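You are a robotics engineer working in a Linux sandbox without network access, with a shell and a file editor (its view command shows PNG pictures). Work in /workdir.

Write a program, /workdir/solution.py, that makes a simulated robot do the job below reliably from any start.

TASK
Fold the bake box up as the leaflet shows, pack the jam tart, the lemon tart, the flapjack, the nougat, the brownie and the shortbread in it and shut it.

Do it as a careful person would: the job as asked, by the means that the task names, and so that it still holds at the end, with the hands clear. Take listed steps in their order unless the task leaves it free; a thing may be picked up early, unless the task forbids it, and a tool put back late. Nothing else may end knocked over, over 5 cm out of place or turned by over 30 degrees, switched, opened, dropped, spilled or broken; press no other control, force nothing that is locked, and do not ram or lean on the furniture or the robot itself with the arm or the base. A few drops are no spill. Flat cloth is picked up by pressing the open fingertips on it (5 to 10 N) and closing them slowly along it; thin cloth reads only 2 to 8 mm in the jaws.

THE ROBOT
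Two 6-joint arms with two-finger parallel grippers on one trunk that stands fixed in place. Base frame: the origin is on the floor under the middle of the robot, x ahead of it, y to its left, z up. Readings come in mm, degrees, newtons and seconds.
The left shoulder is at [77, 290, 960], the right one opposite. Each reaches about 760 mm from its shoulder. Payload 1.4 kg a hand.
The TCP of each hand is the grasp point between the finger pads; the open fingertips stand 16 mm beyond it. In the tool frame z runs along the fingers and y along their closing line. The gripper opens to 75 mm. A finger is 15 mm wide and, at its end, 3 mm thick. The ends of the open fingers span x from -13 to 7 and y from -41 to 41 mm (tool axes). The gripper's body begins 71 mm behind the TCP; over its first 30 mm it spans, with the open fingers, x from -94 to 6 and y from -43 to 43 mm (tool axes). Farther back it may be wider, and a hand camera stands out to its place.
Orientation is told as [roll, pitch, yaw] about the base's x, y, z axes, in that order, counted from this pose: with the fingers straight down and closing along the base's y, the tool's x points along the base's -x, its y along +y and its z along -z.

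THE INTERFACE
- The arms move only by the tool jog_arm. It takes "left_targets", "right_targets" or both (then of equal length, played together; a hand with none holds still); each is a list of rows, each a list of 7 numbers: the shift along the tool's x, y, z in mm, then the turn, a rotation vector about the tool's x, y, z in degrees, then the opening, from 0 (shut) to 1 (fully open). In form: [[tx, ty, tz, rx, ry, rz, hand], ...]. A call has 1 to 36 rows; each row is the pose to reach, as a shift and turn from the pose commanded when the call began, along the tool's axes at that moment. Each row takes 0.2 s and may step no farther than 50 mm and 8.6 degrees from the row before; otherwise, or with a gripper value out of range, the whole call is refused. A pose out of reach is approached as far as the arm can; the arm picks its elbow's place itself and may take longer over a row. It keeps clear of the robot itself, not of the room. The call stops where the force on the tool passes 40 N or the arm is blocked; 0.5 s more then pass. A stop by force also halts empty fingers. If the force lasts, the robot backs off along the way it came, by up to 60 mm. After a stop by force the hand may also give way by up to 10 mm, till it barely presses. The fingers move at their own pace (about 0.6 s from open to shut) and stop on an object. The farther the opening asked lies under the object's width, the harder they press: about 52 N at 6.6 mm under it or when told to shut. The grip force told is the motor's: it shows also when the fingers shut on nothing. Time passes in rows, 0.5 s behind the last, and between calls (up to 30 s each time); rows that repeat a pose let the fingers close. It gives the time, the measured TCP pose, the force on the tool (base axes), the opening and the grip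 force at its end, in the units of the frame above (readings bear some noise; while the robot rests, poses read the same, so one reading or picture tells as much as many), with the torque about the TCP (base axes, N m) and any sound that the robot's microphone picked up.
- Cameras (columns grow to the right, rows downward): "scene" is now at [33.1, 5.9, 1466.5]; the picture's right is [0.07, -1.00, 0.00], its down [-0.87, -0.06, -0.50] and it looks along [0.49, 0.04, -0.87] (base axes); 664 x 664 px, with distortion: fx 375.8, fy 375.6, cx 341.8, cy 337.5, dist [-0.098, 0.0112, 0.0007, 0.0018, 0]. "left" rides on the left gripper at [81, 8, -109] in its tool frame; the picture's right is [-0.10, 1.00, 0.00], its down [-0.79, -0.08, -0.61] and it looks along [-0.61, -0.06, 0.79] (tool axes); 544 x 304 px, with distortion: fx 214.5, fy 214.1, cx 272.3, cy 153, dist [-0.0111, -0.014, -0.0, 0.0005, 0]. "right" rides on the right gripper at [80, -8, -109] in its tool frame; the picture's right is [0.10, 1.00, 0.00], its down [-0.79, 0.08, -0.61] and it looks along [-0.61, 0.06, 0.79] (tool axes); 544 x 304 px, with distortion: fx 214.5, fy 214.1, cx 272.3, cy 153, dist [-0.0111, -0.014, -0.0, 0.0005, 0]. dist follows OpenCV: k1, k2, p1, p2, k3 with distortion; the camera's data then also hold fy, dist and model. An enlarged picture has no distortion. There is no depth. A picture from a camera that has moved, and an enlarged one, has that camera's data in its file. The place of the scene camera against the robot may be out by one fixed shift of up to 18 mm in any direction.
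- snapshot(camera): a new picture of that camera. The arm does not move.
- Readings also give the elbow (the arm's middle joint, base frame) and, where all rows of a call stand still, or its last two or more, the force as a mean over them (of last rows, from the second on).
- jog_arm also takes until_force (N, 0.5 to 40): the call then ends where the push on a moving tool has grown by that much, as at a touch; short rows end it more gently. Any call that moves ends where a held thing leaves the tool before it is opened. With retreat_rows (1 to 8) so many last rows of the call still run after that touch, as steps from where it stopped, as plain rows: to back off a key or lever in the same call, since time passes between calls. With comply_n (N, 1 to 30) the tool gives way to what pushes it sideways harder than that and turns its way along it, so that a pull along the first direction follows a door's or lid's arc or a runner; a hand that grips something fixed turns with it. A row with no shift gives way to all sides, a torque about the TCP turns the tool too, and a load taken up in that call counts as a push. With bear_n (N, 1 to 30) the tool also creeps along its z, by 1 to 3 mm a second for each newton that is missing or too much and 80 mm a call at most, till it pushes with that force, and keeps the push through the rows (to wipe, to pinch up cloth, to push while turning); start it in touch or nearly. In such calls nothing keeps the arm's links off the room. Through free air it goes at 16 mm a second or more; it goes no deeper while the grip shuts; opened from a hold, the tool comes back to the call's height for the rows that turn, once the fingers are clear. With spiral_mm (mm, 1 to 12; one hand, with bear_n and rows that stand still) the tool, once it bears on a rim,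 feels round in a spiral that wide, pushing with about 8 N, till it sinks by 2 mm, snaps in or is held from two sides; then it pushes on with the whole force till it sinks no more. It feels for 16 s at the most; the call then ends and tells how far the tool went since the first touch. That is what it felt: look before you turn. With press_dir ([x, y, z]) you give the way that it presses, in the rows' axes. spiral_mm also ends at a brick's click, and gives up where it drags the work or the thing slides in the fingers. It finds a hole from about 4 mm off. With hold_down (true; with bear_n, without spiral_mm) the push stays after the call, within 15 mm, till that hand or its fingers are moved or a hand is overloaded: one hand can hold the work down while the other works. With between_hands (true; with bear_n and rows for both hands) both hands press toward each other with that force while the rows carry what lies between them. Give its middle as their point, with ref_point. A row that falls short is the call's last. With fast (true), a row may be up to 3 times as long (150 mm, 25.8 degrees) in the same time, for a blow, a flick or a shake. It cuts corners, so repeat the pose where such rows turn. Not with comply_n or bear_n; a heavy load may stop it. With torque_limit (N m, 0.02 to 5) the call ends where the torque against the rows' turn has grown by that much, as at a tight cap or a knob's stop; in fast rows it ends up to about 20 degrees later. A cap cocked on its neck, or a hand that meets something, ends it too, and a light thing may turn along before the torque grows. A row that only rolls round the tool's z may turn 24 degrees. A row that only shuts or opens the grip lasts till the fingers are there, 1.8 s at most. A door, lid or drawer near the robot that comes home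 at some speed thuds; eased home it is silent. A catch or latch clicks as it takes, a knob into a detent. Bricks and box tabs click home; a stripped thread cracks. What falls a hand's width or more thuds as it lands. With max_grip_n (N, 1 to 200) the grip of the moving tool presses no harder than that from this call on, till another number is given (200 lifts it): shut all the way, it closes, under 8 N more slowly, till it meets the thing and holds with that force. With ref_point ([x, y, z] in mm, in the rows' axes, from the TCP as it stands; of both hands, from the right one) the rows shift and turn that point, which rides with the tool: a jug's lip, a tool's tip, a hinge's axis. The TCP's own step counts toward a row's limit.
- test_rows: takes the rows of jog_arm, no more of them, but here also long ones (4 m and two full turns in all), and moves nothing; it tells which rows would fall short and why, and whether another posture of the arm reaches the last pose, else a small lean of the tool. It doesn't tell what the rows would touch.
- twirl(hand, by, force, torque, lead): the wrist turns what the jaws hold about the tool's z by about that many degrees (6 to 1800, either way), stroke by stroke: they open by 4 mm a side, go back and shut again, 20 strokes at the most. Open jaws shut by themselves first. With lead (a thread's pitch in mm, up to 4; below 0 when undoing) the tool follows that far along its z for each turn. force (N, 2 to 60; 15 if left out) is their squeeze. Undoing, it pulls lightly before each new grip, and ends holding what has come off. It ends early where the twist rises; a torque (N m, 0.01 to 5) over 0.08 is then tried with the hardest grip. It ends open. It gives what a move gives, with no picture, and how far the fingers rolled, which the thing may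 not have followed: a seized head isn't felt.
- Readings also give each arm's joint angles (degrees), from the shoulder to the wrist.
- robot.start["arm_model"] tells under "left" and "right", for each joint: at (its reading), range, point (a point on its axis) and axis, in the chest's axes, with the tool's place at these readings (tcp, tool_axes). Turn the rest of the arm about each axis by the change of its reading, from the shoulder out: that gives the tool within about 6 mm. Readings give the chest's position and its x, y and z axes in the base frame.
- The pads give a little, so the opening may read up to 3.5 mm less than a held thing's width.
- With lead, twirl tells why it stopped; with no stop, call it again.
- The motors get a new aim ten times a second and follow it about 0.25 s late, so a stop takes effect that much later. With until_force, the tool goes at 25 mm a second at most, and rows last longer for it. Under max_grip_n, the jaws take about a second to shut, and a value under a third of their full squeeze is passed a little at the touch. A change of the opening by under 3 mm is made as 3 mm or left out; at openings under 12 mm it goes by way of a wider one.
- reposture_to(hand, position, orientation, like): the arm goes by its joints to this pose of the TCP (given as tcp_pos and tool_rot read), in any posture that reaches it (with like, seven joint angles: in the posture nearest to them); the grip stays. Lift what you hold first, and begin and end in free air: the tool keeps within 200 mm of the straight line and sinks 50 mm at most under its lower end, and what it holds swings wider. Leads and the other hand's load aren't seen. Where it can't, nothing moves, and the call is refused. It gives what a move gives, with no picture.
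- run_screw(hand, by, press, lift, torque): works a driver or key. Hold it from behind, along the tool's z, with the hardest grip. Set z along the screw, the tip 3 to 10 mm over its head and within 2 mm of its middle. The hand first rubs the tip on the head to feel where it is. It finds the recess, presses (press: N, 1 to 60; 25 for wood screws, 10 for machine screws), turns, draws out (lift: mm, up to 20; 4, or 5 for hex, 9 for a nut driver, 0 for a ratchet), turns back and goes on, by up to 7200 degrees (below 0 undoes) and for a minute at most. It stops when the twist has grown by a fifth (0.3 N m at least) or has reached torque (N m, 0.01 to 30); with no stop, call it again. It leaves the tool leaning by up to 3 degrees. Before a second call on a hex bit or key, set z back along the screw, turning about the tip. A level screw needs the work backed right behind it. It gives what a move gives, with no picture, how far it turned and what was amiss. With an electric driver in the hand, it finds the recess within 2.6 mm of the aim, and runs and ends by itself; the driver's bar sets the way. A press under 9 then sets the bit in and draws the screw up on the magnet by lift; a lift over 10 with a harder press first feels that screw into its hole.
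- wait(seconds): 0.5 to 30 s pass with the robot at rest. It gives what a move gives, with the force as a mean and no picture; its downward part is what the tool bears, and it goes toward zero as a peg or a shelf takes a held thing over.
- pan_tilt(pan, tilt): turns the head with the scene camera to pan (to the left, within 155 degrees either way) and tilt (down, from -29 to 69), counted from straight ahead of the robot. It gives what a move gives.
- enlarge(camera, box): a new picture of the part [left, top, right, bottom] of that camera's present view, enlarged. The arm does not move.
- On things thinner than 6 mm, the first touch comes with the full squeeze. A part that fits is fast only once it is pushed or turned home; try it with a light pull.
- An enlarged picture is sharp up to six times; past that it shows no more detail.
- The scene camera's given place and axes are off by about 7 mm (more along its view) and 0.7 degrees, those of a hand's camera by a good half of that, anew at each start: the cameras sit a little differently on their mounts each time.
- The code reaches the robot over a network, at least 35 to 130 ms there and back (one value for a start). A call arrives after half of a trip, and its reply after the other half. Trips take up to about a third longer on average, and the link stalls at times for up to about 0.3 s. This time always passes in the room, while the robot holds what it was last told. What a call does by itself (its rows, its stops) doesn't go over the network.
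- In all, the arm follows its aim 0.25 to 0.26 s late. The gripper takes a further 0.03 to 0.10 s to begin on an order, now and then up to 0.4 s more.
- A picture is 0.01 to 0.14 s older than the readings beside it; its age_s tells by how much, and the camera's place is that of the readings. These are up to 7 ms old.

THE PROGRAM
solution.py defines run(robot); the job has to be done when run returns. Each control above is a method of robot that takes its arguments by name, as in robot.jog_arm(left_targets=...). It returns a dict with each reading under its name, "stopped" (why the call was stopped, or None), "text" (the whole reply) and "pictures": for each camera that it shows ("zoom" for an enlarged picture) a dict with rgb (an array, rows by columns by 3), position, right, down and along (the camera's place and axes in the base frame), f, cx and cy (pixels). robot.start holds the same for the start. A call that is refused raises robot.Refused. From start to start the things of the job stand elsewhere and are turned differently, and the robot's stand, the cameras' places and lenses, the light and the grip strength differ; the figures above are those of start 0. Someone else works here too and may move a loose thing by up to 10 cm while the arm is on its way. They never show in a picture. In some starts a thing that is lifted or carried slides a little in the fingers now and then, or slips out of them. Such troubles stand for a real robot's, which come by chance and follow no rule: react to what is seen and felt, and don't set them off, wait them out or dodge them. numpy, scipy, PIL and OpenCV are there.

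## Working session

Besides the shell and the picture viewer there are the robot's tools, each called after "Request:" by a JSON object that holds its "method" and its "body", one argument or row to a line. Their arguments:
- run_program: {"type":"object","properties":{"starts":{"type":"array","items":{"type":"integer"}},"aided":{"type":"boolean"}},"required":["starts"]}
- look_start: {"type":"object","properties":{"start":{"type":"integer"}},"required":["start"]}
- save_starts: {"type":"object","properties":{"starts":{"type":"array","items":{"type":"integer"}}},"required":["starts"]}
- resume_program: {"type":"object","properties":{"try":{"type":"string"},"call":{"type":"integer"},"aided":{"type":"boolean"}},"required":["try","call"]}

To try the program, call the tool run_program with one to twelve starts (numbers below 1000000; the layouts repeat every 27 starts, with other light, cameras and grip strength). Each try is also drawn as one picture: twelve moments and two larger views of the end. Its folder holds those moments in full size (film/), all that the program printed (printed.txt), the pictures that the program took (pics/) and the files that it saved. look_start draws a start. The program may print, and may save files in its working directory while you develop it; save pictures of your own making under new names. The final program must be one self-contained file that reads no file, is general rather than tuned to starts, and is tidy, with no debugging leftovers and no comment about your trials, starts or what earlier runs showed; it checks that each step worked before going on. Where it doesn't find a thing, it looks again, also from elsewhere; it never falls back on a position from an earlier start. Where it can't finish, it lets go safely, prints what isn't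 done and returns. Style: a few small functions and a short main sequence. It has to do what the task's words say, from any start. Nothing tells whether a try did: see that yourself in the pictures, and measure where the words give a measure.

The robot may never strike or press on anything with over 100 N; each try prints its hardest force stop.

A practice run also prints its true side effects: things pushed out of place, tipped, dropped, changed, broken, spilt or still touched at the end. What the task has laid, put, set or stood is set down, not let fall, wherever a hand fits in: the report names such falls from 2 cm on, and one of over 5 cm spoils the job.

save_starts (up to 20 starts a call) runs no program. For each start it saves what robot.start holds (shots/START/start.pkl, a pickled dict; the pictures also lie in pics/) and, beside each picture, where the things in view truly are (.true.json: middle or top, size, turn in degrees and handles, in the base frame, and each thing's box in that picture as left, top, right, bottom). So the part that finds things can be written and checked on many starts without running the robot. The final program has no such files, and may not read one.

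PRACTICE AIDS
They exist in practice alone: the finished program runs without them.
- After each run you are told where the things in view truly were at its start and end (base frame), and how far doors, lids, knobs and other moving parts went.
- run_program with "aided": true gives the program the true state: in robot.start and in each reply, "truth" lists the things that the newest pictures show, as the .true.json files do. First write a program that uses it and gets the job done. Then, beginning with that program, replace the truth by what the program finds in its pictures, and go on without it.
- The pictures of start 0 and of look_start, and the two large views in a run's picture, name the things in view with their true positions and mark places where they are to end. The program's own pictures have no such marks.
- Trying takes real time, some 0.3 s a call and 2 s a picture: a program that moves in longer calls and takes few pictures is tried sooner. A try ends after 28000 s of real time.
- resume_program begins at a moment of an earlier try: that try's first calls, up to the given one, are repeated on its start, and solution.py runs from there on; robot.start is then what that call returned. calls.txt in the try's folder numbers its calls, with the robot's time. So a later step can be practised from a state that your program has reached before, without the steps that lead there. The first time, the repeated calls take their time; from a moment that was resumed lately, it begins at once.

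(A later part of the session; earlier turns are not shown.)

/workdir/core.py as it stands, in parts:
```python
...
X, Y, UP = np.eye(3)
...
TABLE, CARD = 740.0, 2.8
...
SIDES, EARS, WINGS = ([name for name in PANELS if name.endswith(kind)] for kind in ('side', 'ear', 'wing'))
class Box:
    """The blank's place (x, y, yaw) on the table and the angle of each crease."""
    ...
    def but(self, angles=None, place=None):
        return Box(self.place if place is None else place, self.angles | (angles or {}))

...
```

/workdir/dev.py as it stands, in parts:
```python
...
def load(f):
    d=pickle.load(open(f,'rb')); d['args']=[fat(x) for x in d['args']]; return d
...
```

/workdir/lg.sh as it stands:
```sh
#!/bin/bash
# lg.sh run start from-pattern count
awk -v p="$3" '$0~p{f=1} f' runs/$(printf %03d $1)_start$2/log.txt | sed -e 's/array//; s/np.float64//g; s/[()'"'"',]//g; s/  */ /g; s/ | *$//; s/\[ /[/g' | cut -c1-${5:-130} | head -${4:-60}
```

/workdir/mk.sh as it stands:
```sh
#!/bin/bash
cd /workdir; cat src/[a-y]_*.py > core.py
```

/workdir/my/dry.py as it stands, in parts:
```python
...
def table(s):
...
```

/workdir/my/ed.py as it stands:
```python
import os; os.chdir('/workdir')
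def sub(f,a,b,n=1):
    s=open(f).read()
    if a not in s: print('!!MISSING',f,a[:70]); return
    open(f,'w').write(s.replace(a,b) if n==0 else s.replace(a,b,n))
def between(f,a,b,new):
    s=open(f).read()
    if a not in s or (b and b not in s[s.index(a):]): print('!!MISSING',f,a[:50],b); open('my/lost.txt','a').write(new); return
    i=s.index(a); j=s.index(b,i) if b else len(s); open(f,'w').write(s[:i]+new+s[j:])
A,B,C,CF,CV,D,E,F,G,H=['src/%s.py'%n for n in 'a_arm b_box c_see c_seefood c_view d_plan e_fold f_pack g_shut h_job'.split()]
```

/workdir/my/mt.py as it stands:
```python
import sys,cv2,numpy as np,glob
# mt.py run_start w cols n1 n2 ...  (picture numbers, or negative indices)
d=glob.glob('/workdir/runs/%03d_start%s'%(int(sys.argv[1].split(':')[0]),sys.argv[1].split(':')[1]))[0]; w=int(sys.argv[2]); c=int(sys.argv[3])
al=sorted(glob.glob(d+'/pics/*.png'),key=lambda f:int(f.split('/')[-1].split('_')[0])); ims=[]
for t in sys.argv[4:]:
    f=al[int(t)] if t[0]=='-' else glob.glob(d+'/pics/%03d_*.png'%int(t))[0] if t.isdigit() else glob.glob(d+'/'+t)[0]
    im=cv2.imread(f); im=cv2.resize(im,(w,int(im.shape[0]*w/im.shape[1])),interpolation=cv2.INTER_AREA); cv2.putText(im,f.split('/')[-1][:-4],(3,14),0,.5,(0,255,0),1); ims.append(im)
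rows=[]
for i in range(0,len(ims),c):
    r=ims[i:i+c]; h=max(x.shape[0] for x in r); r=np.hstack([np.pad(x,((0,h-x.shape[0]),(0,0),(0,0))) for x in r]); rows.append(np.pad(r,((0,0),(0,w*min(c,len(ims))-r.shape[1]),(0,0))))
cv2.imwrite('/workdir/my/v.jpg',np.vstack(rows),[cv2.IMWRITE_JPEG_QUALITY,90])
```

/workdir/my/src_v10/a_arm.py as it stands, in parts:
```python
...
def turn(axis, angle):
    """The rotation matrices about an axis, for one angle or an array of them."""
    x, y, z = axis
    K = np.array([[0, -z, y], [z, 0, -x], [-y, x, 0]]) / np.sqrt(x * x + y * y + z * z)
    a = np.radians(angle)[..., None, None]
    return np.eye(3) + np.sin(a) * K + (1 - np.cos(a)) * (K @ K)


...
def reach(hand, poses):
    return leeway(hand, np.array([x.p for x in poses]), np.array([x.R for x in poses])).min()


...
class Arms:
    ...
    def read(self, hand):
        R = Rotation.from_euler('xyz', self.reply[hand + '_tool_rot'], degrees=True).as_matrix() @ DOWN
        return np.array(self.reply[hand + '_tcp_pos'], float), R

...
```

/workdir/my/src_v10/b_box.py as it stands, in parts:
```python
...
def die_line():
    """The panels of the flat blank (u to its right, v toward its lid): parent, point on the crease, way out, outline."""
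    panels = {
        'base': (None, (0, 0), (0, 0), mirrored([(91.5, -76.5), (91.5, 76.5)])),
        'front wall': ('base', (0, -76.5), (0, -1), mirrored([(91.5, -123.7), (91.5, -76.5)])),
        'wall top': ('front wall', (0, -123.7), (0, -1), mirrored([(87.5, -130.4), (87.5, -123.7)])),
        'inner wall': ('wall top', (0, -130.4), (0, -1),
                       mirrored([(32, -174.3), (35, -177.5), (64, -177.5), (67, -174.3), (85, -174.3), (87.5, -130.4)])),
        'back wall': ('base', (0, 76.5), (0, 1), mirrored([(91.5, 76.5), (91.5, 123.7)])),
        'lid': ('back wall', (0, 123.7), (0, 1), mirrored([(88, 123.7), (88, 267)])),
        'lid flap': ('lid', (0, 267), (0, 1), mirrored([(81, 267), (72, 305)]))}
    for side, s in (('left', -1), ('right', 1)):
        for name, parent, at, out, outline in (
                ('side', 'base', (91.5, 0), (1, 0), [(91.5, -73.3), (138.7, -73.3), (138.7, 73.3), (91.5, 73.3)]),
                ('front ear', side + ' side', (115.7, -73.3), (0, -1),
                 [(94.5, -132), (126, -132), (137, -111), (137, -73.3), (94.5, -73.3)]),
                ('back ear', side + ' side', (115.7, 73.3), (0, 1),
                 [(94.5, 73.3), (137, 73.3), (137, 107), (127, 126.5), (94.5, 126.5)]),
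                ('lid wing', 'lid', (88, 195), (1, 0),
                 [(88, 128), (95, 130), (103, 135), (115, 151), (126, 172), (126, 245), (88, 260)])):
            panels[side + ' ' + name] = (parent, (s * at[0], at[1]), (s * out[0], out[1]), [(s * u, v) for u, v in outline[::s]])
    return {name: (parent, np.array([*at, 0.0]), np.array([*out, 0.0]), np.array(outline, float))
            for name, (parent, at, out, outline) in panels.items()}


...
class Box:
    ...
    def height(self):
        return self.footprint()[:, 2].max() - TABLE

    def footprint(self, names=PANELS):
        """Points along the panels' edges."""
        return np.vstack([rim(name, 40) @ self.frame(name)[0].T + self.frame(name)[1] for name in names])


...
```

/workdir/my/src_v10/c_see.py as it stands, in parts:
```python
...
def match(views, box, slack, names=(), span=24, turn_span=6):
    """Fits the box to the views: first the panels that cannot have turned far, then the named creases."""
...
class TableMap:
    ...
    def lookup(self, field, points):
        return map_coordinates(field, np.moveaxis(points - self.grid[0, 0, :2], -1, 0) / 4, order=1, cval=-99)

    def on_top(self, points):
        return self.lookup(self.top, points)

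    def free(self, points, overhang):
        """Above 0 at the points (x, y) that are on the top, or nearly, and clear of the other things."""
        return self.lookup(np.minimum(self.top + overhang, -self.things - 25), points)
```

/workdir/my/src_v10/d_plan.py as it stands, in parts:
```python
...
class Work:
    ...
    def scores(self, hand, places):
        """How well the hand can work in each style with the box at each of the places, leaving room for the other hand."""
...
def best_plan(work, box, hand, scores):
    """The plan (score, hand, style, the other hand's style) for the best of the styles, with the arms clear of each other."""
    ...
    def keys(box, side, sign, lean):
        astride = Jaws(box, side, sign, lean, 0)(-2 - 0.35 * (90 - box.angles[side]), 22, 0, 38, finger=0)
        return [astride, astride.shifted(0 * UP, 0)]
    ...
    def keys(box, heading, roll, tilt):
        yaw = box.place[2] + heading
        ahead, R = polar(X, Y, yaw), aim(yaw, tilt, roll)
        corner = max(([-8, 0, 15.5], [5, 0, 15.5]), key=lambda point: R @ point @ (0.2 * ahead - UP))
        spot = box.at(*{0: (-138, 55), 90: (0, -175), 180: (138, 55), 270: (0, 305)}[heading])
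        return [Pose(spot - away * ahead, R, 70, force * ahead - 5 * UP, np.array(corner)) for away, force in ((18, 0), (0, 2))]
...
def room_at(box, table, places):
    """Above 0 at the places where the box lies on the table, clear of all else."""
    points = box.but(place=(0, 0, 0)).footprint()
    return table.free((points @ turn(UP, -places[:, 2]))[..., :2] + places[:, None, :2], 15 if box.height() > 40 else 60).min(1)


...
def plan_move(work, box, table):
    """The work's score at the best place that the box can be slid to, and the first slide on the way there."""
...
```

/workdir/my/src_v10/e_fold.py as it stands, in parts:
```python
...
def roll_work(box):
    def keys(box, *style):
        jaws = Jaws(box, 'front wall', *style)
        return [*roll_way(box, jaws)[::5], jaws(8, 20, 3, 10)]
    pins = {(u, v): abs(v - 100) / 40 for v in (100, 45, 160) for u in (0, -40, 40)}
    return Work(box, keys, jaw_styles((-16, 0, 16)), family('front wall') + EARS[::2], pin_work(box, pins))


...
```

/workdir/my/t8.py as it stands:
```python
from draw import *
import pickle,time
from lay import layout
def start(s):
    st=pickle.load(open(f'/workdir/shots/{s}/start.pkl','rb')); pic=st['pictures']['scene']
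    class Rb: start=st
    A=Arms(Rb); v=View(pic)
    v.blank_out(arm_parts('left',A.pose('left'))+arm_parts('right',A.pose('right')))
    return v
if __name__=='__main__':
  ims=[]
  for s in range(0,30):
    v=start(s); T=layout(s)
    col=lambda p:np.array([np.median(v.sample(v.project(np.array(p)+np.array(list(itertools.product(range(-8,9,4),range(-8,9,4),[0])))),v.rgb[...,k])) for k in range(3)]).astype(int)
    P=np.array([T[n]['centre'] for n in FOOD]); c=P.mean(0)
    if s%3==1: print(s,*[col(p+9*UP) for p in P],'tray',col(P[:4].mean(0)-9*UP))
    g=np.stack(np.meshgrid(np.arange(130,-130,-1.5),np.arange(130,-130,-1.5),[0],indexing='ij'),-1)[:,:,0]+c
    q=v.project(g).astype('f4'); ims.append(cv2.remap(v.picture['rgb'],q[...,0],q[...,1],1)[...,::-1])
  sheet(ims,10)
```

```bash
cd /workdir/my && cat > wt2.py <<'E'
import pickle,glob,sys,re
def trace(f):
    f=open(f,'rb')
    while True:
        try: yield pickle.load(f)
        except EOFError: return
for run in sys.argv[1:]:
  for d in sorted(glob.glob('../runs/%03d_*'%int(run))):
    t=open(d+'/log.txt').read()
    if "('wall top'" not in t: continue
    t=t[t.index("('wall top'"):]; t=t[:t.index('== sq')] if '== sq' in t else t
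    an={};A={}
    try:
      for n,name,r,a,*_ in trace(d+'/trace.bin'):
        an.update(a); A[n]=dict(an)
    except FileNotFoundError: continue
    o=[]
    for l in t.split('\n'):
        m=re.match(r'\s*\d+ #(\d+) +(stroke|s\d|over |carried|pinched|lifted|levered) ?([\d.]*)',l)
        if not m: continue
        a=A[int(m[1])]; g=re.search(r'g ([\d.]+) f (\d+)',l)
        o.append('%s%d/%d%s'%('| %s%s '%(m[2][:2],m[3][:2]) if g else '> ',a['wall top'],a['inner wall'],' f'+g[2] if g else ''))
    print(d.split('/')[-1][1:].replace('_start',':'),' '.join(o))
E
python3 wt2.py 71 73
```

```text
71:33 | st21 24/14 f8 > 8/1 | st22 33/16 f7 > 13/3 | st25 52/15 f8 > 25/4 | st28 86/15 f0 > 45/5 > 45/5 > 45/5 | pi 45/4 f33 | ca 11/-2 f33 > 11/1
71:37 > 0/0 | st18 23/15 f9 > 7/2 | st18 33/17 f8 > 13/3 | st21 47/17 f8 > 22/5 | st22 72/18 f0 > 35/7 > 35/7 | pi 36/6 f29 | ca 23/1 f30 > 29/4
71:38 | st19 5/0 f0 > 5/0 | st19 30/16 f6 > 12/3 | st20 49/16 f6 > 23/5 | st19 83/15 f0 > 44/5 > 44/5 | pi 44/3 f32 | ca 15/-2 f33 > 28/2
71:53 > 0/0 | st17 22/15 f7 > 6/1 | st16 28/17 f7 > 10/3 | st17 44/18 f5 > 20/6 | st28 89/18 f0 > 46/7 | pi 45/7 f31 | ca 18/0 f32 > 18/3
71:81 | st19 23/15 f7 > 7/1 | st19 30/16 f6 > 11/2 | st24 48/15 f6 > 23/4 | st22 76/16 f0 > 38/5 > 38/5 | pi 39/4 f32 | ca 20/0 f34 > 30/3
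71:83 | st18 5/0 f0 > 5/0 | st19 27/14 f3 > 9/1 | st20 45/16 f4 > 21/4 | st27 80/16 f0 > 41/5 > 41/5 | pi 41/3 f30 | ca 13/-4 f30 > 27/0
71:85 | st18 24/15 f8 > 7/1 | st20 32/16 f7 > 13/3 | st20 52/17 f6 > 25/5 | st31 92/15 f0 > 49/6 > 49/6 | pi 49/5 f31 | ca 18/-2 f32 > 18/1
71:86 | st17 24/15 f9 > 7/1 | st18 31/16 f8 > 11/2 | st18 46/17 f7 > 21/5 | st21 70/18 f0 > 36/7 > 36/7 > 36/7 | pi 36/7 f31 | ca 24/2 f31 > 28/4
71:90 | st21 20/21 f10 > 5/6 | st22 17/50 f4 > 7/24 | st28 22/80 f0 > 6/42 > 6/42 > 6/42 | pi 7/39 f30 | ca 4/3 f30 > 6/17
71:94 | st18 23/15 f7 > 7/1 | st20 17/2 f0 > 17/2 | st20 26/3 f0 > 26/3 | st24 94/14 f0 > 50/5 > 50/5 | pi 52/3 f29 | ca 17/-2 f30 > 32/1
71:95 | st19 24/15 f8 > 7/1 | st19 31/17 f7 > 13/4 | st20 51/17 f6 > 25/5 | st30 95/16 f0 > 50/6 > 50/6 | pi 50/4 f32 | ca 10/-1 f32 > 10/2
71:96 | st18 23/15 f8 > 7/1 | st20 31/16 f7 > 12/3 | st20 50/17 f7 > 24/5 | st22 77/17 f0 > 39/6 > 39/6 | pi 39/5 f33 | ca 13/-6 f33 > 26/-1
73:44 | st19 25/14 f6 > 8/-1 | st18 32/13 f6 > 12/0 | st20 50/12 f6 > 24/0 | st22 72/11 f0 > 38/1 > 51/4 | pi 41/3 f33 | ca 19/-5 f32 > 19/-1
73:47 | st19 25/15 f8 > 8/1 | st21 33/17 f8 > 13/4 | st20 52/19 f6 > 25/6 | st24 83/17 f0 > 42/7 > 42/7 | pi 40/6 f31 | ca 23/0 f33 > 34/4
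73:49 > 0/0 | st17 22/15 f7 > 6/1 | st20 29/17 f7 > 11/4 | st20 49/20 f5 > 23/7 | st21 78/18 f0 > 39/7 > 39/7 | pi 38/6 f32 | ca 18/0 f32 > 18/4
73:52 > 0/0 > 0/0 | st21 24/15 f6 > 7/-1 > 3/-3 | st18 29/12 f1 > 10/0 | st18 44/13 f3 > 20/0 | st19 57/12 f2 > 29/0 | st16 82/11 f0 > 43/1 | pi 43/1 f29 | ca 22/-5 f30 > 22/-1
73:57 | st21 21/18 f8 > 6/4 | st22 23/44 f6 > 8/20 | st23 25/71 f0 > 9/37 > 9/37 | pi 9/34 f32 | ca 5/6 f32 > 5/6
73:59 | st17 3/0 f0 > 3/0 | st18 27/15 f1 > 9/2 | st19 44/17 f0 > 19/4 | st20 71/17 f0 > 37/6 > 37/6 > 37/6 | pi 37/7 f32 | ca 19/0 f32 > 28/4
73:77 | st18 22/13 f4 > 6/0 | st17 28/15 f6 > 10/1 | st18 45/17 f4 > 21/4 | st20 72/16 f0 > 38/6 | pi 38/5 f29 | ca 21/0 f30 > 29/3
73:83 | st18 5/-1 f0 > 5/-1 | st18 23/13 f4 > 7/-1 | st17 28/12 f2 > 10/0 | st19 33/12 f4 > 13/0 | st17 45/13 f0 > 21/0 | st18 59/12 f2 > 30/1 | st17 86/10 f0 > 45/1 > 45/1 | pi 44/0 f30 | ca 23/-5 f31 > 23/-1
73:90 | st20 22/17 f8 > 7/3 | st21 38/24 f4 > 16/8 | st23 60/28 f0 > 30/12 > 30/12 > 30/12 | pi 31/12 f30 | ca 14/1 f30 > 14/1
73:94 | st18 22/16 f6 > 6/2 | st20 29/18 f7 > 11/5 | st20 47/21 f6 > 23/7 | st20 78/20 f0 > 41/9 > 41/8 | pi 40/5 f29 | ca 13/-2 f29 > 13/2
73:95 | st20 25/15 f8 > 8/1 | st21 46/16 f7 > 21/4 | st23 73/16 f0 > 38/5 | pi 39/5 f32 | ca 15/-2 f34 > 15/2
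73:96 | st17 4/0 f0 > 4/0 | st17 28/15 f7 > 9/1 | st18 45/16 f6 > 20/3 | st20 69/17 f0 > 35/6 > 35/6 | pi 37/6 f32 | ca 17/0 f32 > 27/3
```

```bash
cd /workdir && ./lg.sh 73 47 "== raise_front" 26 120; echo; ./lg.sh 73 59 "lid wing" 62 120
```

```text
896 #359 23:08 == raise_front
896 #359 plan -49 -> 7 [-20. 0. 30.] left right side 1 0
914 #363 slid | [409 289 19 0] g 2.5 f 17
920 #369 s29 0.93 [0 0 0] !IW=-3 !RBE=101
920 #369 plan 6 right -1 36 0 0 15 270 30
940 #375 pinched | g 2.2 f 31
954 #387 carried | LFE 81 WT 24 IW 1 FW 65 [399 285 13 0] g 2.9 f 33
970 #395 s30 0.93 [0 0 0] FW=30 !WT=52 !IW=-6 !RBE=101 | LFE 78 WT 34 IW 5 FW 34 
970 #395 23:10 == square_side left side
970 #395 plan 25 left left side -1 0 None
983 #398 squared | LFE 89 FW 32 LS 92 [404 285 13 0] g 2.9 f 12
990 #404 s31 0.92 [0 0 0] !IW=-8 LS=86 | LFE 78 LS 85 
990 #404 23:11 == square_side right side
990 #404 plan 25 left right side 1 0 None
999 #407 squared | RFE 88 RS 92 g 2.9 f 14
1006 #413 s32 0.92 [0 -1 0] !IW=-6 RS=90
1006 #413 23:11 == lock_front
1006 #413 plan -51 right 1 10 16 40 160 300 0
1006 #413 TROUBLE no hand reaches the box there
1013 #419 s33 0.92 [0 -1 0] !IW=-7
1013 #419 23:11 == lock_front
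1013 #419 plan -51 right 1 10 16 40 160 300 0
1013 #419 TROUBLE no hand reaches the box there
1019 #425 s34 0.92 [0 -1 0] !IW=-8
1019 #425 23:11 == lock_front
1019 #425 plan -51 right 1 10 16 40 160 300 0

1350 #570 23:18 == fold_flap right lid wing 86
1350 #570 plan 22 left 1 0 30 None
1368 #575 stroke 26.8/30.0 chord 60.2 | g 52.6 f 0
1379 #581 s45 0.84 [-2 2 0] RLW=1
1379 #581 plan 22 left 1 0 30 None
1398 #586 stroke 26.4/30.0 chord 59.7 | g 52.2 f 0
1409 #592 s46 0.84 [-2 2 0] RLW=1
1409 #592 plan 22 left 1 0 30 None
1428 #597 stroke 26.8/30.0 chord 60.0 | [416 135 -11 1] g 52.6 f 0
1439 #603 s47 0.83 [-2 3 -1] RLW=1
1439 #603 plan 21 left 1 0 30 None
1458 #608 stroke 27.2/30.0 chord 60.2 | g 51.1 f 0
1469 #614 s48 0.83 [-2 2 -1] RLW=1
1469 #614 plan 21 left 1 0 30 None
1488 #619 stroke 26.8/30.0 chord 59.9 | [419 135 -11 1] g 51.8 f 0
1499 #625 s49 0.83 [-2 2 -1] RLW=1
1499 #625 plan 21 left 1 0 30 None
1518 #630 stroke 26.8/30.0 chord 60.0 | g 52.9 f 0
1529 #636 s50 0.83 [-2 2 -1] RLW=1
1529 #636 plan 20 left 1 0 30 None
1548 #641 stroke 27.5/30.0 chord 60.5 | g 53.6 f 0
1559 #647 s51 0.83 [-2 3 -1] RLW=1
1559 #647 plan 19 left 1 0 30 None
1578 #652 stroke 26.8/30.0 chord 60.0 | BW -6 g 53.6 f 0
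1589 #658 s52 0.84 [-2 2 -1] RLW=1
1589 #658 plan 19 left 1 0 30 None
1608 #663 stroke 27.2/30.0 chord 60.4 | [422 134 -11 1] g 52.2 f 0
1619 #669 s53 0.83 [-2 2 -1] RLW=1
1619 #669 plan 18 left 1 0 30 None
1638 #674 stroke 27.5/30.0 chord 60.5 | g 52.9 f 0
1649 #680 s54 0.84 [-2 2 -1] RLW=1
1649 #680 plan 17 left 1 0 30 None
1668 #685 stroke 26.1/30.0 chord 59.6 | g 52.9 f 0
1680 #691 s55 0.83 [-2 2 -1] RLW=1
1680 #691 plan 17 left 1 0 30 None
1698 #696 stroke 26.8/30.0 chord 60.1 | g 52.6 f 0
1709 #702 s56 0.84 [-2 2 -1] RLW=1
1709 #702 TROUBLE the right lid wing does not stay up
1714 #708 s57 0.83 [-2 2 -1] RLW=1
1714 #708 23:25 == fold_flap right lid wing 86
1714 #708 plan 16 left 1 0 30 None
1733 #713 stroke 26.8/30.0 chord 60.1 | [425 133 -12 1] g 53.3 f 0
1744 #719 s58 0.84 [-2 2 -1] RLW=1
1744 #719 plan 14 left 1 0 30 None
1764 #724 stroke 26.8/30.0 chord 60.1 | g 51.8 f 0
1775 #730 s59 0.83 [-2 2 -1] RLW=1
1775 #730 plan 14 -> 25 [0. 0. 10.] left left side -1 0
1789 #734 slid | [425 132 -2 1] g 2.5 f 19
1797 #740 s60 0.84 [-2 2 0] | LID 5 
1797 #740 plan 25 left 1 0 0 None
1815 #745 stroke 27.9/30.0 chord 60.9 | RLW 14 g 54.4 f 0
1826 #751 s61 0.83 [-1 1 0] RLW=14
1826 #751 plan 25 left 1 0 0 None
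1842 #756 STOP stopped in row 17 left hand: the held thing left the tool; the commanded pose is now the | RLW 38 [422 13
1848 #758 stroke 27.6/30.0 chord 50.4 | g 42.5 f 0
1860 #765 s62 0.85 [-2 2 0] RLW=37
1860 #765 plan 25 left 1 0 0 None
1878 #770 tilted | RLW 141 g 22.7 f 0
1886 #772 over 23.6 [2.9 0.1 28.2] | RLW 156 g 22.3 f 0
1897 #778 s63 0.84 [-1 2 0] RLW=88 | RLW 92 [419 129 0 2] 
1897 #778 23:29 == fold_flap left lid wing 86
1897 #778 plan 8 -> 20 [0. -20. -60.] right left side 1 -30
```

```bash
cd /workdir && ./lg.sh 73 59 "left lid wing" 200 110 | grep -v " s[0-9]* 0" | awk 'NR<16 || NR%6<2' | head -36; cat > my/ns.py <<'E'
import glob,re,sys,collections
S=collections.defaultdict(list)
for run in (64,66,68,70,71,73):
  for d in sorted(glob.glob('runs/%03d_*'%run)):
    try: L=open(d+'/log.txt').read().split('\n')
    except FileNotFoundError: continue
    name=None
    for l in L:
        m=re.search(r"== (\w+) \(?'?([\w ]*)",l)
        if m:
            new=m[2] if m[1]=='fold_flap' else None
            if new!=name: rest=0
            name=new
        if not name: continue
        m=re.search(r'plan \d+ (\w+) \((-?\d+), (-?\d+), (-?\d+)\)',l)
        if m: style=m.groups(); stroke=False
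        if 'stroke' in l: stroke=True
        m=re.search(r' s\d+ [\d.]+ \[.*?\] .*?!?(?:LS|RS|WT|RLW|LLW|LF)=(-?\d+)',l)
        if m:
            if rest<8: S[name,style[3],abs(int(style[2]))].append((d.split('start')[1],int(int(m[1])>=rest+3) if stroke else 'n'))
            rest=int(m[1])
for k in sorted(S):
    c=collections.Counter(s for s,ok in S[k] if ok!=1); print(k,sum(ok==1 for s,ok in S[k]),'/',len(S[k]),dict(c))
E
python3 my/ns.py
```

```text
1897 #778 23:29 == fold_flap left lid wing 86
1897 #778 plan 8 -> 20 [0. -20. -60.] right left side 1 -30
1913 #782 slid | [424 110 -60 2] g 2.5 f 20
1922 #788 plan -30 -> 20 [-40. 140. -30.] left left side 1 0
1940 #792 slid | [384 254 -91 2] g 2.5 f 14
1947 #798 plan 20 left 1 -10 -30 None
1965 #803 stroke 25.4/30.0 chord 59.2 | [384 257 -90 2] g 52.9 f 0
1973 #809 plan 20 left 1 -10 -30 None
1991 #814 stroke 22.8/30.0 chord 57.4 | [384 260 -91 2] g 51.1 f 0
2000 #820 plan 20 left 1 -10 -30 None
2018 #825 stroke 25.7/30.0 chord 59.8 | [383 263 -90 2] g 51.5 f 0
2026 #831 plan 20 left 1 -10 -30 None
2044 #836 stroke 23.6/30.0 chord 58.1 | g 50.0 f 0
2052 #842 plan 20 left 1 -10 -30 None
2070 #847 stroke 22.8/30.0 chord 57.4 | [383 268 -91 2] g 50.8 f 0
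2105 #864 plan 20 left 1 -10 -30 None
2122 #869 stroke 24.3/30.0 chord 58.6 | [382 273 -90 2] g 51.8 f 0
2184 #897 plan 20 left 1 -10 -30 None
2202 #902 stroke 23.6/30.0 chord 58.1 | [381 281 -90 2] g 50.8 f 0
2261 #930 TROUBLE the left lid wing does not stay up
2267 #936 23:37 == fold_flap left lid wing 86
2318 #958 plan 20 left 1 -10 -30 None
2336 #963 stroke 25.7/30.0 chord 59.8 | g 51.5 f 0
2395 #991 plan 20 left 1 -10 -30 None
2413 #996 stroke 25.4/30.0 chord 59.5 | g 52.9 f 0
2473 #1024 plan 20 left 1 -10 -30 None
2491 #1029 stroke 22.1/30.0 chord 56.8 | [376 310 -91 2] g 49.0 f 0
2552 #1057 plan 20 left 1 -10 -30 None
2570 #1062 stroke 25.4/30.0 chord 59.5 | [376 317 -91 2] g 51.1 f 0
2610 #1085 plan 20 left 1 -10 -30 None
2627 #1090 stroke 25.4/30.0 chord 59.5 | g 53.3 f 0
2688 #1118 plan 20 left 1 -10 -30 None
2706 #1123 stroke 22.5/30.0 chord 57.1 | [375 328 -90 2] g 49.7 f 0
2766 #1151 plan 20 left 1 -10 -30 None
2784 #1156 stroke 25.4/30.0 chord 59.4 | [374 335 -90 2] g 51.8 f 0
2844 #1184 plan 18 left 1 -10 -30 None
('left lid wing', '-30', 0) 2 / 2 {}
('left lid wing', '-30', 10) 0 / 54 {'86': 16, '59': 38}
('left lid wing', '0', 0) 12 / 14 {'81': 1, '85': 1}
('left lid wing', '0', 10) 6 / 8 {'38': 1, '77': 1}
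('left lid wing', '0', 20) 0 / 1 {'86': 1}
('left lid wing', '30', 0) 3 / 3 {}
('left side', '-30', 0) 4 / 4 {}
('left side', '-30', 20) 1 / 2 {'85': 1}
('left side', '0', 0) 19 / 22 {'28': 3}
('left side', '0', 10) 6 / 6 {}
('left side', '0', 20) 5 / 7 {'59': 1, '77': 1}
('left side', '30', 0) 7 / 8 {'83': 1}
('left side', '30', 20) 2 / 2 {}
('lid flap', '0', 0) 22 / 24 {'85': 1, '49': 1}
('lid flap', '0', 20) 2 / 4 {'77': 2}
('lid flap', '30', 10) 1 / 1 {}
('right lid wing', '-30', 0) 1 / 1 {}
('right lid wing', '-30', 10) 1 / 4 {'49': 3}
('right lid wing', '0', 0) 24 / 25 {'38': 1}
('right lid wing', '30', 0) 0 / 15 {'59': 15}
('right lid wing', '30', 10) 0 / 16 {'38': 16}
('right side', '-30', 0) 5 / 5 {}
('right side', '-30', 10) 1 / 1 {}
('right side', '0', 0) 28 / 29 {'49': 1}
('right side', '30', 0) 6 / 7 {'59': 1}
('wall top', '-16', 0) 6 / 6 {}
('wall top', '0', 10) 1 / 3 {'52': 2}
('wall top', '0', 20) 1 / 1 {}
('wall top', '16', 0) 31 / 32 {'96': 1}
```

```bash
cd /workdir && grep -n "class TableMap" -A48 src/c_*.py | cut -d- -f3- | cut -c1-170; cat my/l20.py; cat my/dry.py; ls runs/073_start47/film
```

```text
src/c_see.py:265:class TableMap:
    """The wooden top round the blank, and the other things on it."""

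    def __init__(self, view, blank):
        self.grid = grid = level_grid((500, 100, TABLE), 700, 4)
        colours = np.log(cv2.GaussianBlur(view.colours(grid), (0, 0), 1) + 10)
        warmth, light = colours[..., 0] - colours[..., 2], colours[..., 0]
        away = -depth_in(np.isfinite(first_hit(blank, view.eye, grid.reshape(-1, 3))).reshape(light.shape))
        ring = (away > 20) & (away < 70)
        free = opened((warmth > 0.35 * np.median(warmth[ring])) & (light > np.median(light[ring]) - 0.4) | (away < 14), 5)
        labels = cv2.connectedComponents(opened(free, 11))[1]
        self.top = depth_in(filled(labels == np.median(labels[away < 0])))
        self.things = depth_in(filled(opened((self.top > 20) & (free == 0) & np.isfinite(view.sample(view.project(grid))), 4)))

    def lookup(self, field, points):
        return map_coordinates(field, np.moveaxis(points - self.grid[0, 0, :2], -1, 0) / 4, order=1, cval=-99)

    def on_top(self, points):
        return self.lookup(self.top, points)

    def free(self, points, overhang):
        """Above 0 at the points (x, y) that are on the top, or nearly, and clear of the other things."""
        return self.lookup(np.minimum(self.top + overhang, -self.things - 25), points)
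import sys; sys.argv=sys.argv[:1]
from dry import *
M=table(20); b=Box((447,278,13),{n:87 for n in SIDES+EARS}|{'front wall':42,'wall top':26,'inner wall':0})
w=roll_work(b)
for pl in ([327,218,-7],[347,218,-7],[327,198,-27],[347,198,-17],[347,238,-17],[367,238,-7]):
    pl=np.array(pl,float); s=w.scores('right',pl[None])[0]; st=w.styles[s.argmax()]; c=b.but(place=pl)
    print(pl,'room %.0f'%room_at(b,M,pl[None])[0],'%.0f'%s.max(),st,'cost %.0f'%w.costs[s.argmax()],[(round(reach('right',[k])),inverse('right',k.p,k.R)[0].round().astype(int).tolist()) for k in w.keys(c,*st)][::2], best_plan(w,c,'right',s)[0])
print(plan_move(w,b,M))
for s in range(0):
    T=layout(s); print(s,np.round(T['jam tart']['centre'][:2]),np.round(np.mean([T[n]['centre'][:2] for n in FOOD],0)),np.round(T['bake box']['centre'][:2]),end=' ; ')
import os; os.environ['OMP_NUM_THREADS']=os.environ['OPENBLAS_NUM_THREADS']='1'
from t8 import *
import core,sys
from multiprocessing import Pool
cv2.setNumThreads(1)
import dev
def table(s):
    f='/workdir/my/tab%d.pkl'%s
    if not os.path.exists(f):
        v=start(s); v.blank_out(BOARD); T=layout(s); b=Box((*T['bake box']['centre'][:2],T['bake box']['yaw'])); M=TableMap(v,b); g=M.grid
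        P=np.array([T[n]['centre'] for n in FOOD]); c=P.mean(0); ax=np.linalg.svd((P-c)[:,:2])[2]; q=(g-c)[...,:2]@ax.T
        col=v.colours(g); wood=(col[...,0]>150)&(col[...,0]>col[...,2]*1.2)&np.isfinite(v.sample(v.project(g)))
        rows=np.nonzero(opened(wood,9)[:,60:300].sum(1)>25)[0]; front=g[rows.min(),0,0]
        far=max(b.footprint()[:,0].max()+35,640)
        M.top=depth_in((g[...,0]>front)&(g[...,1]>-480)&(g[...,1]<720)); M.things=depth_in((np.abs(q)<[120,85]).all(-1)|((g[...,0]>far)&(g[...,1]>-50)&(g[...,1]<400)))
        M.front=front; pickle.dump(M,open(f,'wb'))
    return pickle.load(open(f,'rb'))
def one(s):
    log=[]; core.note=lambda t,h=None: log.append(t); core.keep=core.zoom=lambda *a:0
    T=layout(s)
    class Rb:
        class Refused(Exception): pass
    class FA(Arms):
        def __init__(a):
            a.P=dict(PARKED); a.zero={h:np.zeros(6) for h in HANDS}; a.usual_zero=dict(a.zero); a.unsure=set(); a.laden=False; a.told={h:(0,0,75) for h in HANDS}; a.t=0; a.trail=dict(a.zero)
            a.reply={h+'_force':0 for h in HANDS}; a.low=99; a.room=999; a.fake=None
        def read(a,h): return a.P[h].p,a.P[h].R
        def pose(a,h): return a.P[h].shifted(0*UP)
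        def gap(a,h): return a.fake or a.P[h].gap
        def wait(a,t): a.t+=t
        def move(a,h,way,step=30,**k):
            a.t+=.6+.2*len(in_steps([(x.p,x.R,x.gap) for x in [a.P[h]]+way],step))
            w=min(way,key=lambda x:reach(h,[x]))
            if reach(h,[w])<a.low:
                q,m=inverse(h,w.p,w.R); a.why=('board' if m>reach(h,[w])+1e-6 else 'j%d=%.0f'%((k:=np.minimum(q-LIMITS[0],LIMITS[1]-q).argmin()),q[k]))+'z%.0f'%(w.p[2]-TABLE)+h[0]+'g%.0f'%w.gap
            a.low=min(a.low,reach(h,way)); idle=arm_balls(other(h),[a.P[other(h)]]); a.room=min(a.room,clearance(arm_balls(h,way[::3]),idle))
            a.clicks+=2*(way[-1].gap==40 and way[-1].force[2]<-15)
            a.P[h]=way[-1]; a.told[h]=(0,0,way[-1].gap)
    job=Job.__new__(Job); job.robot=Rb; job.arms=A=FA(); job.held=None; job.table=table(s); job.box=Box((*T['bake box']['centre'][:2],T['bake box']['yaw']))
    job.food={n:np.array([*T[n]['centre'][:2],TRAY,T[n]['yaw']]) for n in FOOD}; inb=set()
    cnt={}; A.clicks=0
    def survey():
        job.clear(*HANDS)
        if job.creases_at_work==('wall top','inner wall'): job.box=job.box.but({'inner wall':20}); return
        for n in job.creases_at_work[:1]:
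            if n=='front wall' and job.box.angles[n]>80: return
            if n=='front wall': job.box=job.box.but({'wall top':24})
            cnt[n]=cnt.get(n,0)+1
            if cnt[n]==2 or n in EARS or n=='front wall' and cnt[n]==1: job.box=job.box.but({n:{'wall top':50,'front wall':50,'lid flap':58,'back wall':90}.get(n,87)})
    job.survey=survey; job.look_at_food=job.check_box=lambda *a:UP; job.packed={}
    def ff(n=None):
        job.clear(*HANDS)
        for m in inb: job.food[m]=np.r_[job.box.at(*FOOD[m].slot),0]
        return job.food if n else {}
    job.find_food=ff
    row=[]; t0=time.time(); slides=0
    for step,*d in steps(job):
        if step is get_ready: continue
        log.clear(); A.low=99; A.room=999; A.fake={lock_front:9,pack:30,raise_front:2.5,square_side:2.5,raise_back:2.5}.get(step)
        sl=Job.slide
        def slide(*a):
            f,A.fake=A.fake,None; sl(job,*a); A.fake=f
        job.slide=slide
        tag=''.join(w[0] for w in d[0].split()).upper() if d else step.__name__
        try: step(job,*d); err=''
        except Trouble as e: err=' !!'+str(e)
        if step is pack: inb.add(d[0])
        n=sum('->' in l for l in log); slides+=n; pl=[l for l in log if l.startswith('plan') and '->' not in l]; sc=float(pl[-1].split()[1]) if pl else -99
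        if VERB: print(tag,[l for l in log if l.startswith('p')],job.box.place,'low %.0f room %.0f'%(A.low,A.room),err)
        if sc<8 or A.low<-5 or A.room<10 or err: row.append('%s%s(%.0f%s%s)%s'%(tag,'>'*n,sc,' l%.0f %s'%(A.low,A.why) if A.low<-5 else '',' r%.0f'%A.room if A.room<10 else '',err))
        if err: row.append(str(job.box.place)); break
    return '%d f%d %ds cpu%d sl%d %s'%(s,job.table.front,A.t,time.time()-t0,slides,' '.join(row))
S=[int(a) for a in sys.argv[1:]] or range(27); VERB=len(S)==1
if __name__=='__main__':
    for r in (map(one,S) if VERB else Pool(2).imap(one,S)): print(r,flush=True)
00_0s.png
01_37s.png
02_74s.png
03_112s.png
04_171s.png
05_242s.png
06_309s.png
07_446s.png
08_619s.png
09_765s.png
10_905s.png
11_1025s.png
```

```bash
cd /workdir && python3 my/mt.py 73:47 700 2 film/00_0s.png film/11_1025s.png
```

```text
(no output)
```

View /workdir/my/v.jpg

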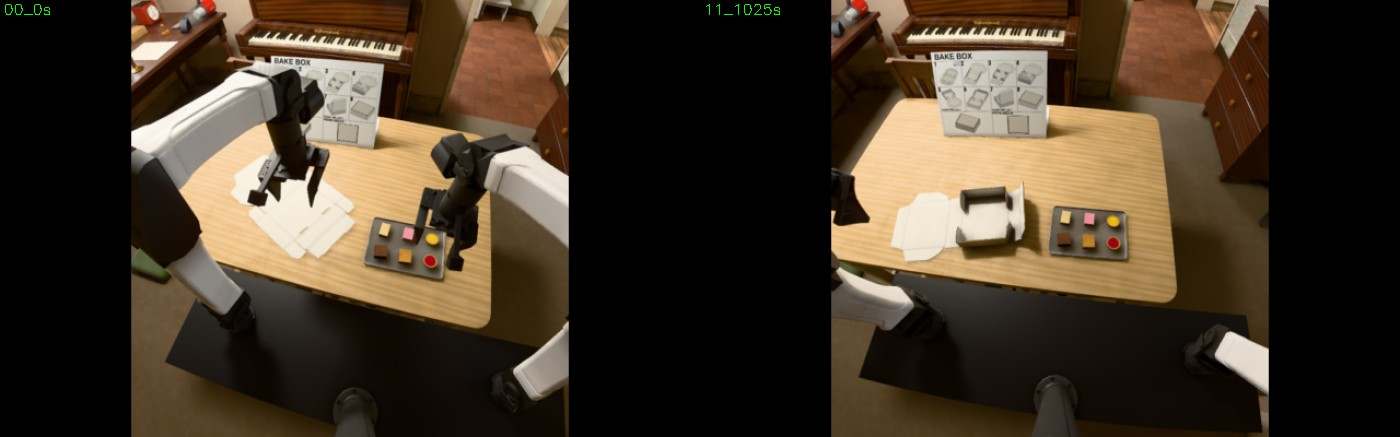

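```bash
cd /workdir && PYTHONPATH=my python3 - <<'E'
from ed import *
between(C,'    def free(self, points, overhang)',None,'''    def free(self, points, overhang, berth):
        """Above 0 at the points (x, y) that are on the top, or nearly, and clear of the other things."""
        return np.minimum(self.lookup(self.top, points) + overhang, self.lookup(-self.things, points) - berth)
''')
sub(D,'''    return table.free((points @ turn(UP, -places[:, 2]))[..., :2] + places[:, None, :2], 15 if box.height() > 40 else 60).min(1)''',
'''    spots = (points @ turn(UP, -places[:, 2]))[..., :2] + places[:, None, :2]
    return table.free(spots, 15 if box.height() > 40 else 60, np.interp(points[:, 2] - TABLE, [3, 50], [23, -15])).min(1)''')
sub(B,"('lid wing', 'lid', (88, 195)","('lid wing', 'lid', (88, 207)")
E
grep -n "\.free(" src/*.py; ./mk.sh; cd my; cat > l21.py <<'E'
import sys; sys.argv=sys.argv[:1]
from dry import *
M=pickle.load(open('../runs/073_start47/fixed.state','rb'))['table']
for fw in (32,42):
  b=Box((404,285,13),{n:87 for n in SIDES+EARS}|{'front wall':fw,'wall top':34,'inner wall':0})
  w=roll_work(b); t=time.time(); r=plan_move(w,b,M); print(r,time.time()-t)
  for pl in ([327,218,-7],[347,198,-17],[347,238,-17],[367,238,-7],[384,225,3]):
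    pl=np.array(pl,float); s=w.scores('right',pl[None])[0]; st=w.styles[s.argmax()]; c=b.but(place=pl)
    print(pl,'room %.0f'%room_at(b,M,pl[None])[0],'top %.0f'%M.on_top(c.footprint()[:,:2]).min(),'%.0f'%s.max(),st,'cost %.0f'%w.costs[s.argmax()],[(round(reach('right',[k]))) for k in w.keys(c,*st)], round(best_plan(w,c,'right',s)[0]))
E
python3 l21.py
```

```text
src/d_plan.py:122:    return table.free(spots, 15 if box.height() > 40 else 60, np.interp(points[:, 2] - TABLE, [3, 50], [23, -15])).min(1)
(np.float64(6.516163717292322), (array([-80., -60., -20.]), 'left', ('right side', 1, 0))) 2.48406982421875
[327. 218.  -7.] room -1 top 18 5 (1, 0, 0) cost 0 [5, 10, 9, 9, 10] 5
[347. 198. -17.] room -32 top 21 7 (1, 0, -16) cost 1 [7, 17, 16, 16, 16] 7
[347. 238. -17.] room 9 top 21 -10 (1, 0, 0) cost 0 [-5, 12, 20, 16, -10] -10
[367. 238.  -7.] room 23 top 58 -10 (1, 0, 16) cost 1 [5, 9, 7, 8, -9] -10
[384. 225.   3.] room 18 top 45 -3 (-1, 20, 16) cost 9 [25, 12, 17, 21, 6] -3
(np.float64(7.751735067524246), (array([-40., -80., -10.]), 'left', ('left side', -1, 0))) 2.3433821201324463
[327. 218.  -7.] room 12 top 19 6 (1, 0, 0) cost 0 [6, 10, 9, 9, 10] 6
[347. 198. -17.] room -22 top 23 9 (1, 0, -16) cost 1 [9, 17, 16, 16, 16] 9
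[347. 238. -17.] room 22 top 23 -10 (1, 0, 0) cost 0 [-3, 13, 20, 16, -10] -10
[367. 238.  -7.] room 33 top 59 2 (1, 10, 16) cost 5 [11, 15, 12, 11, 6] 2
[384. 225.   3.] room 31 top 45 -2 (-1, 20, 16) cost 9 [21, 12, 17, 21, 6] -2
```

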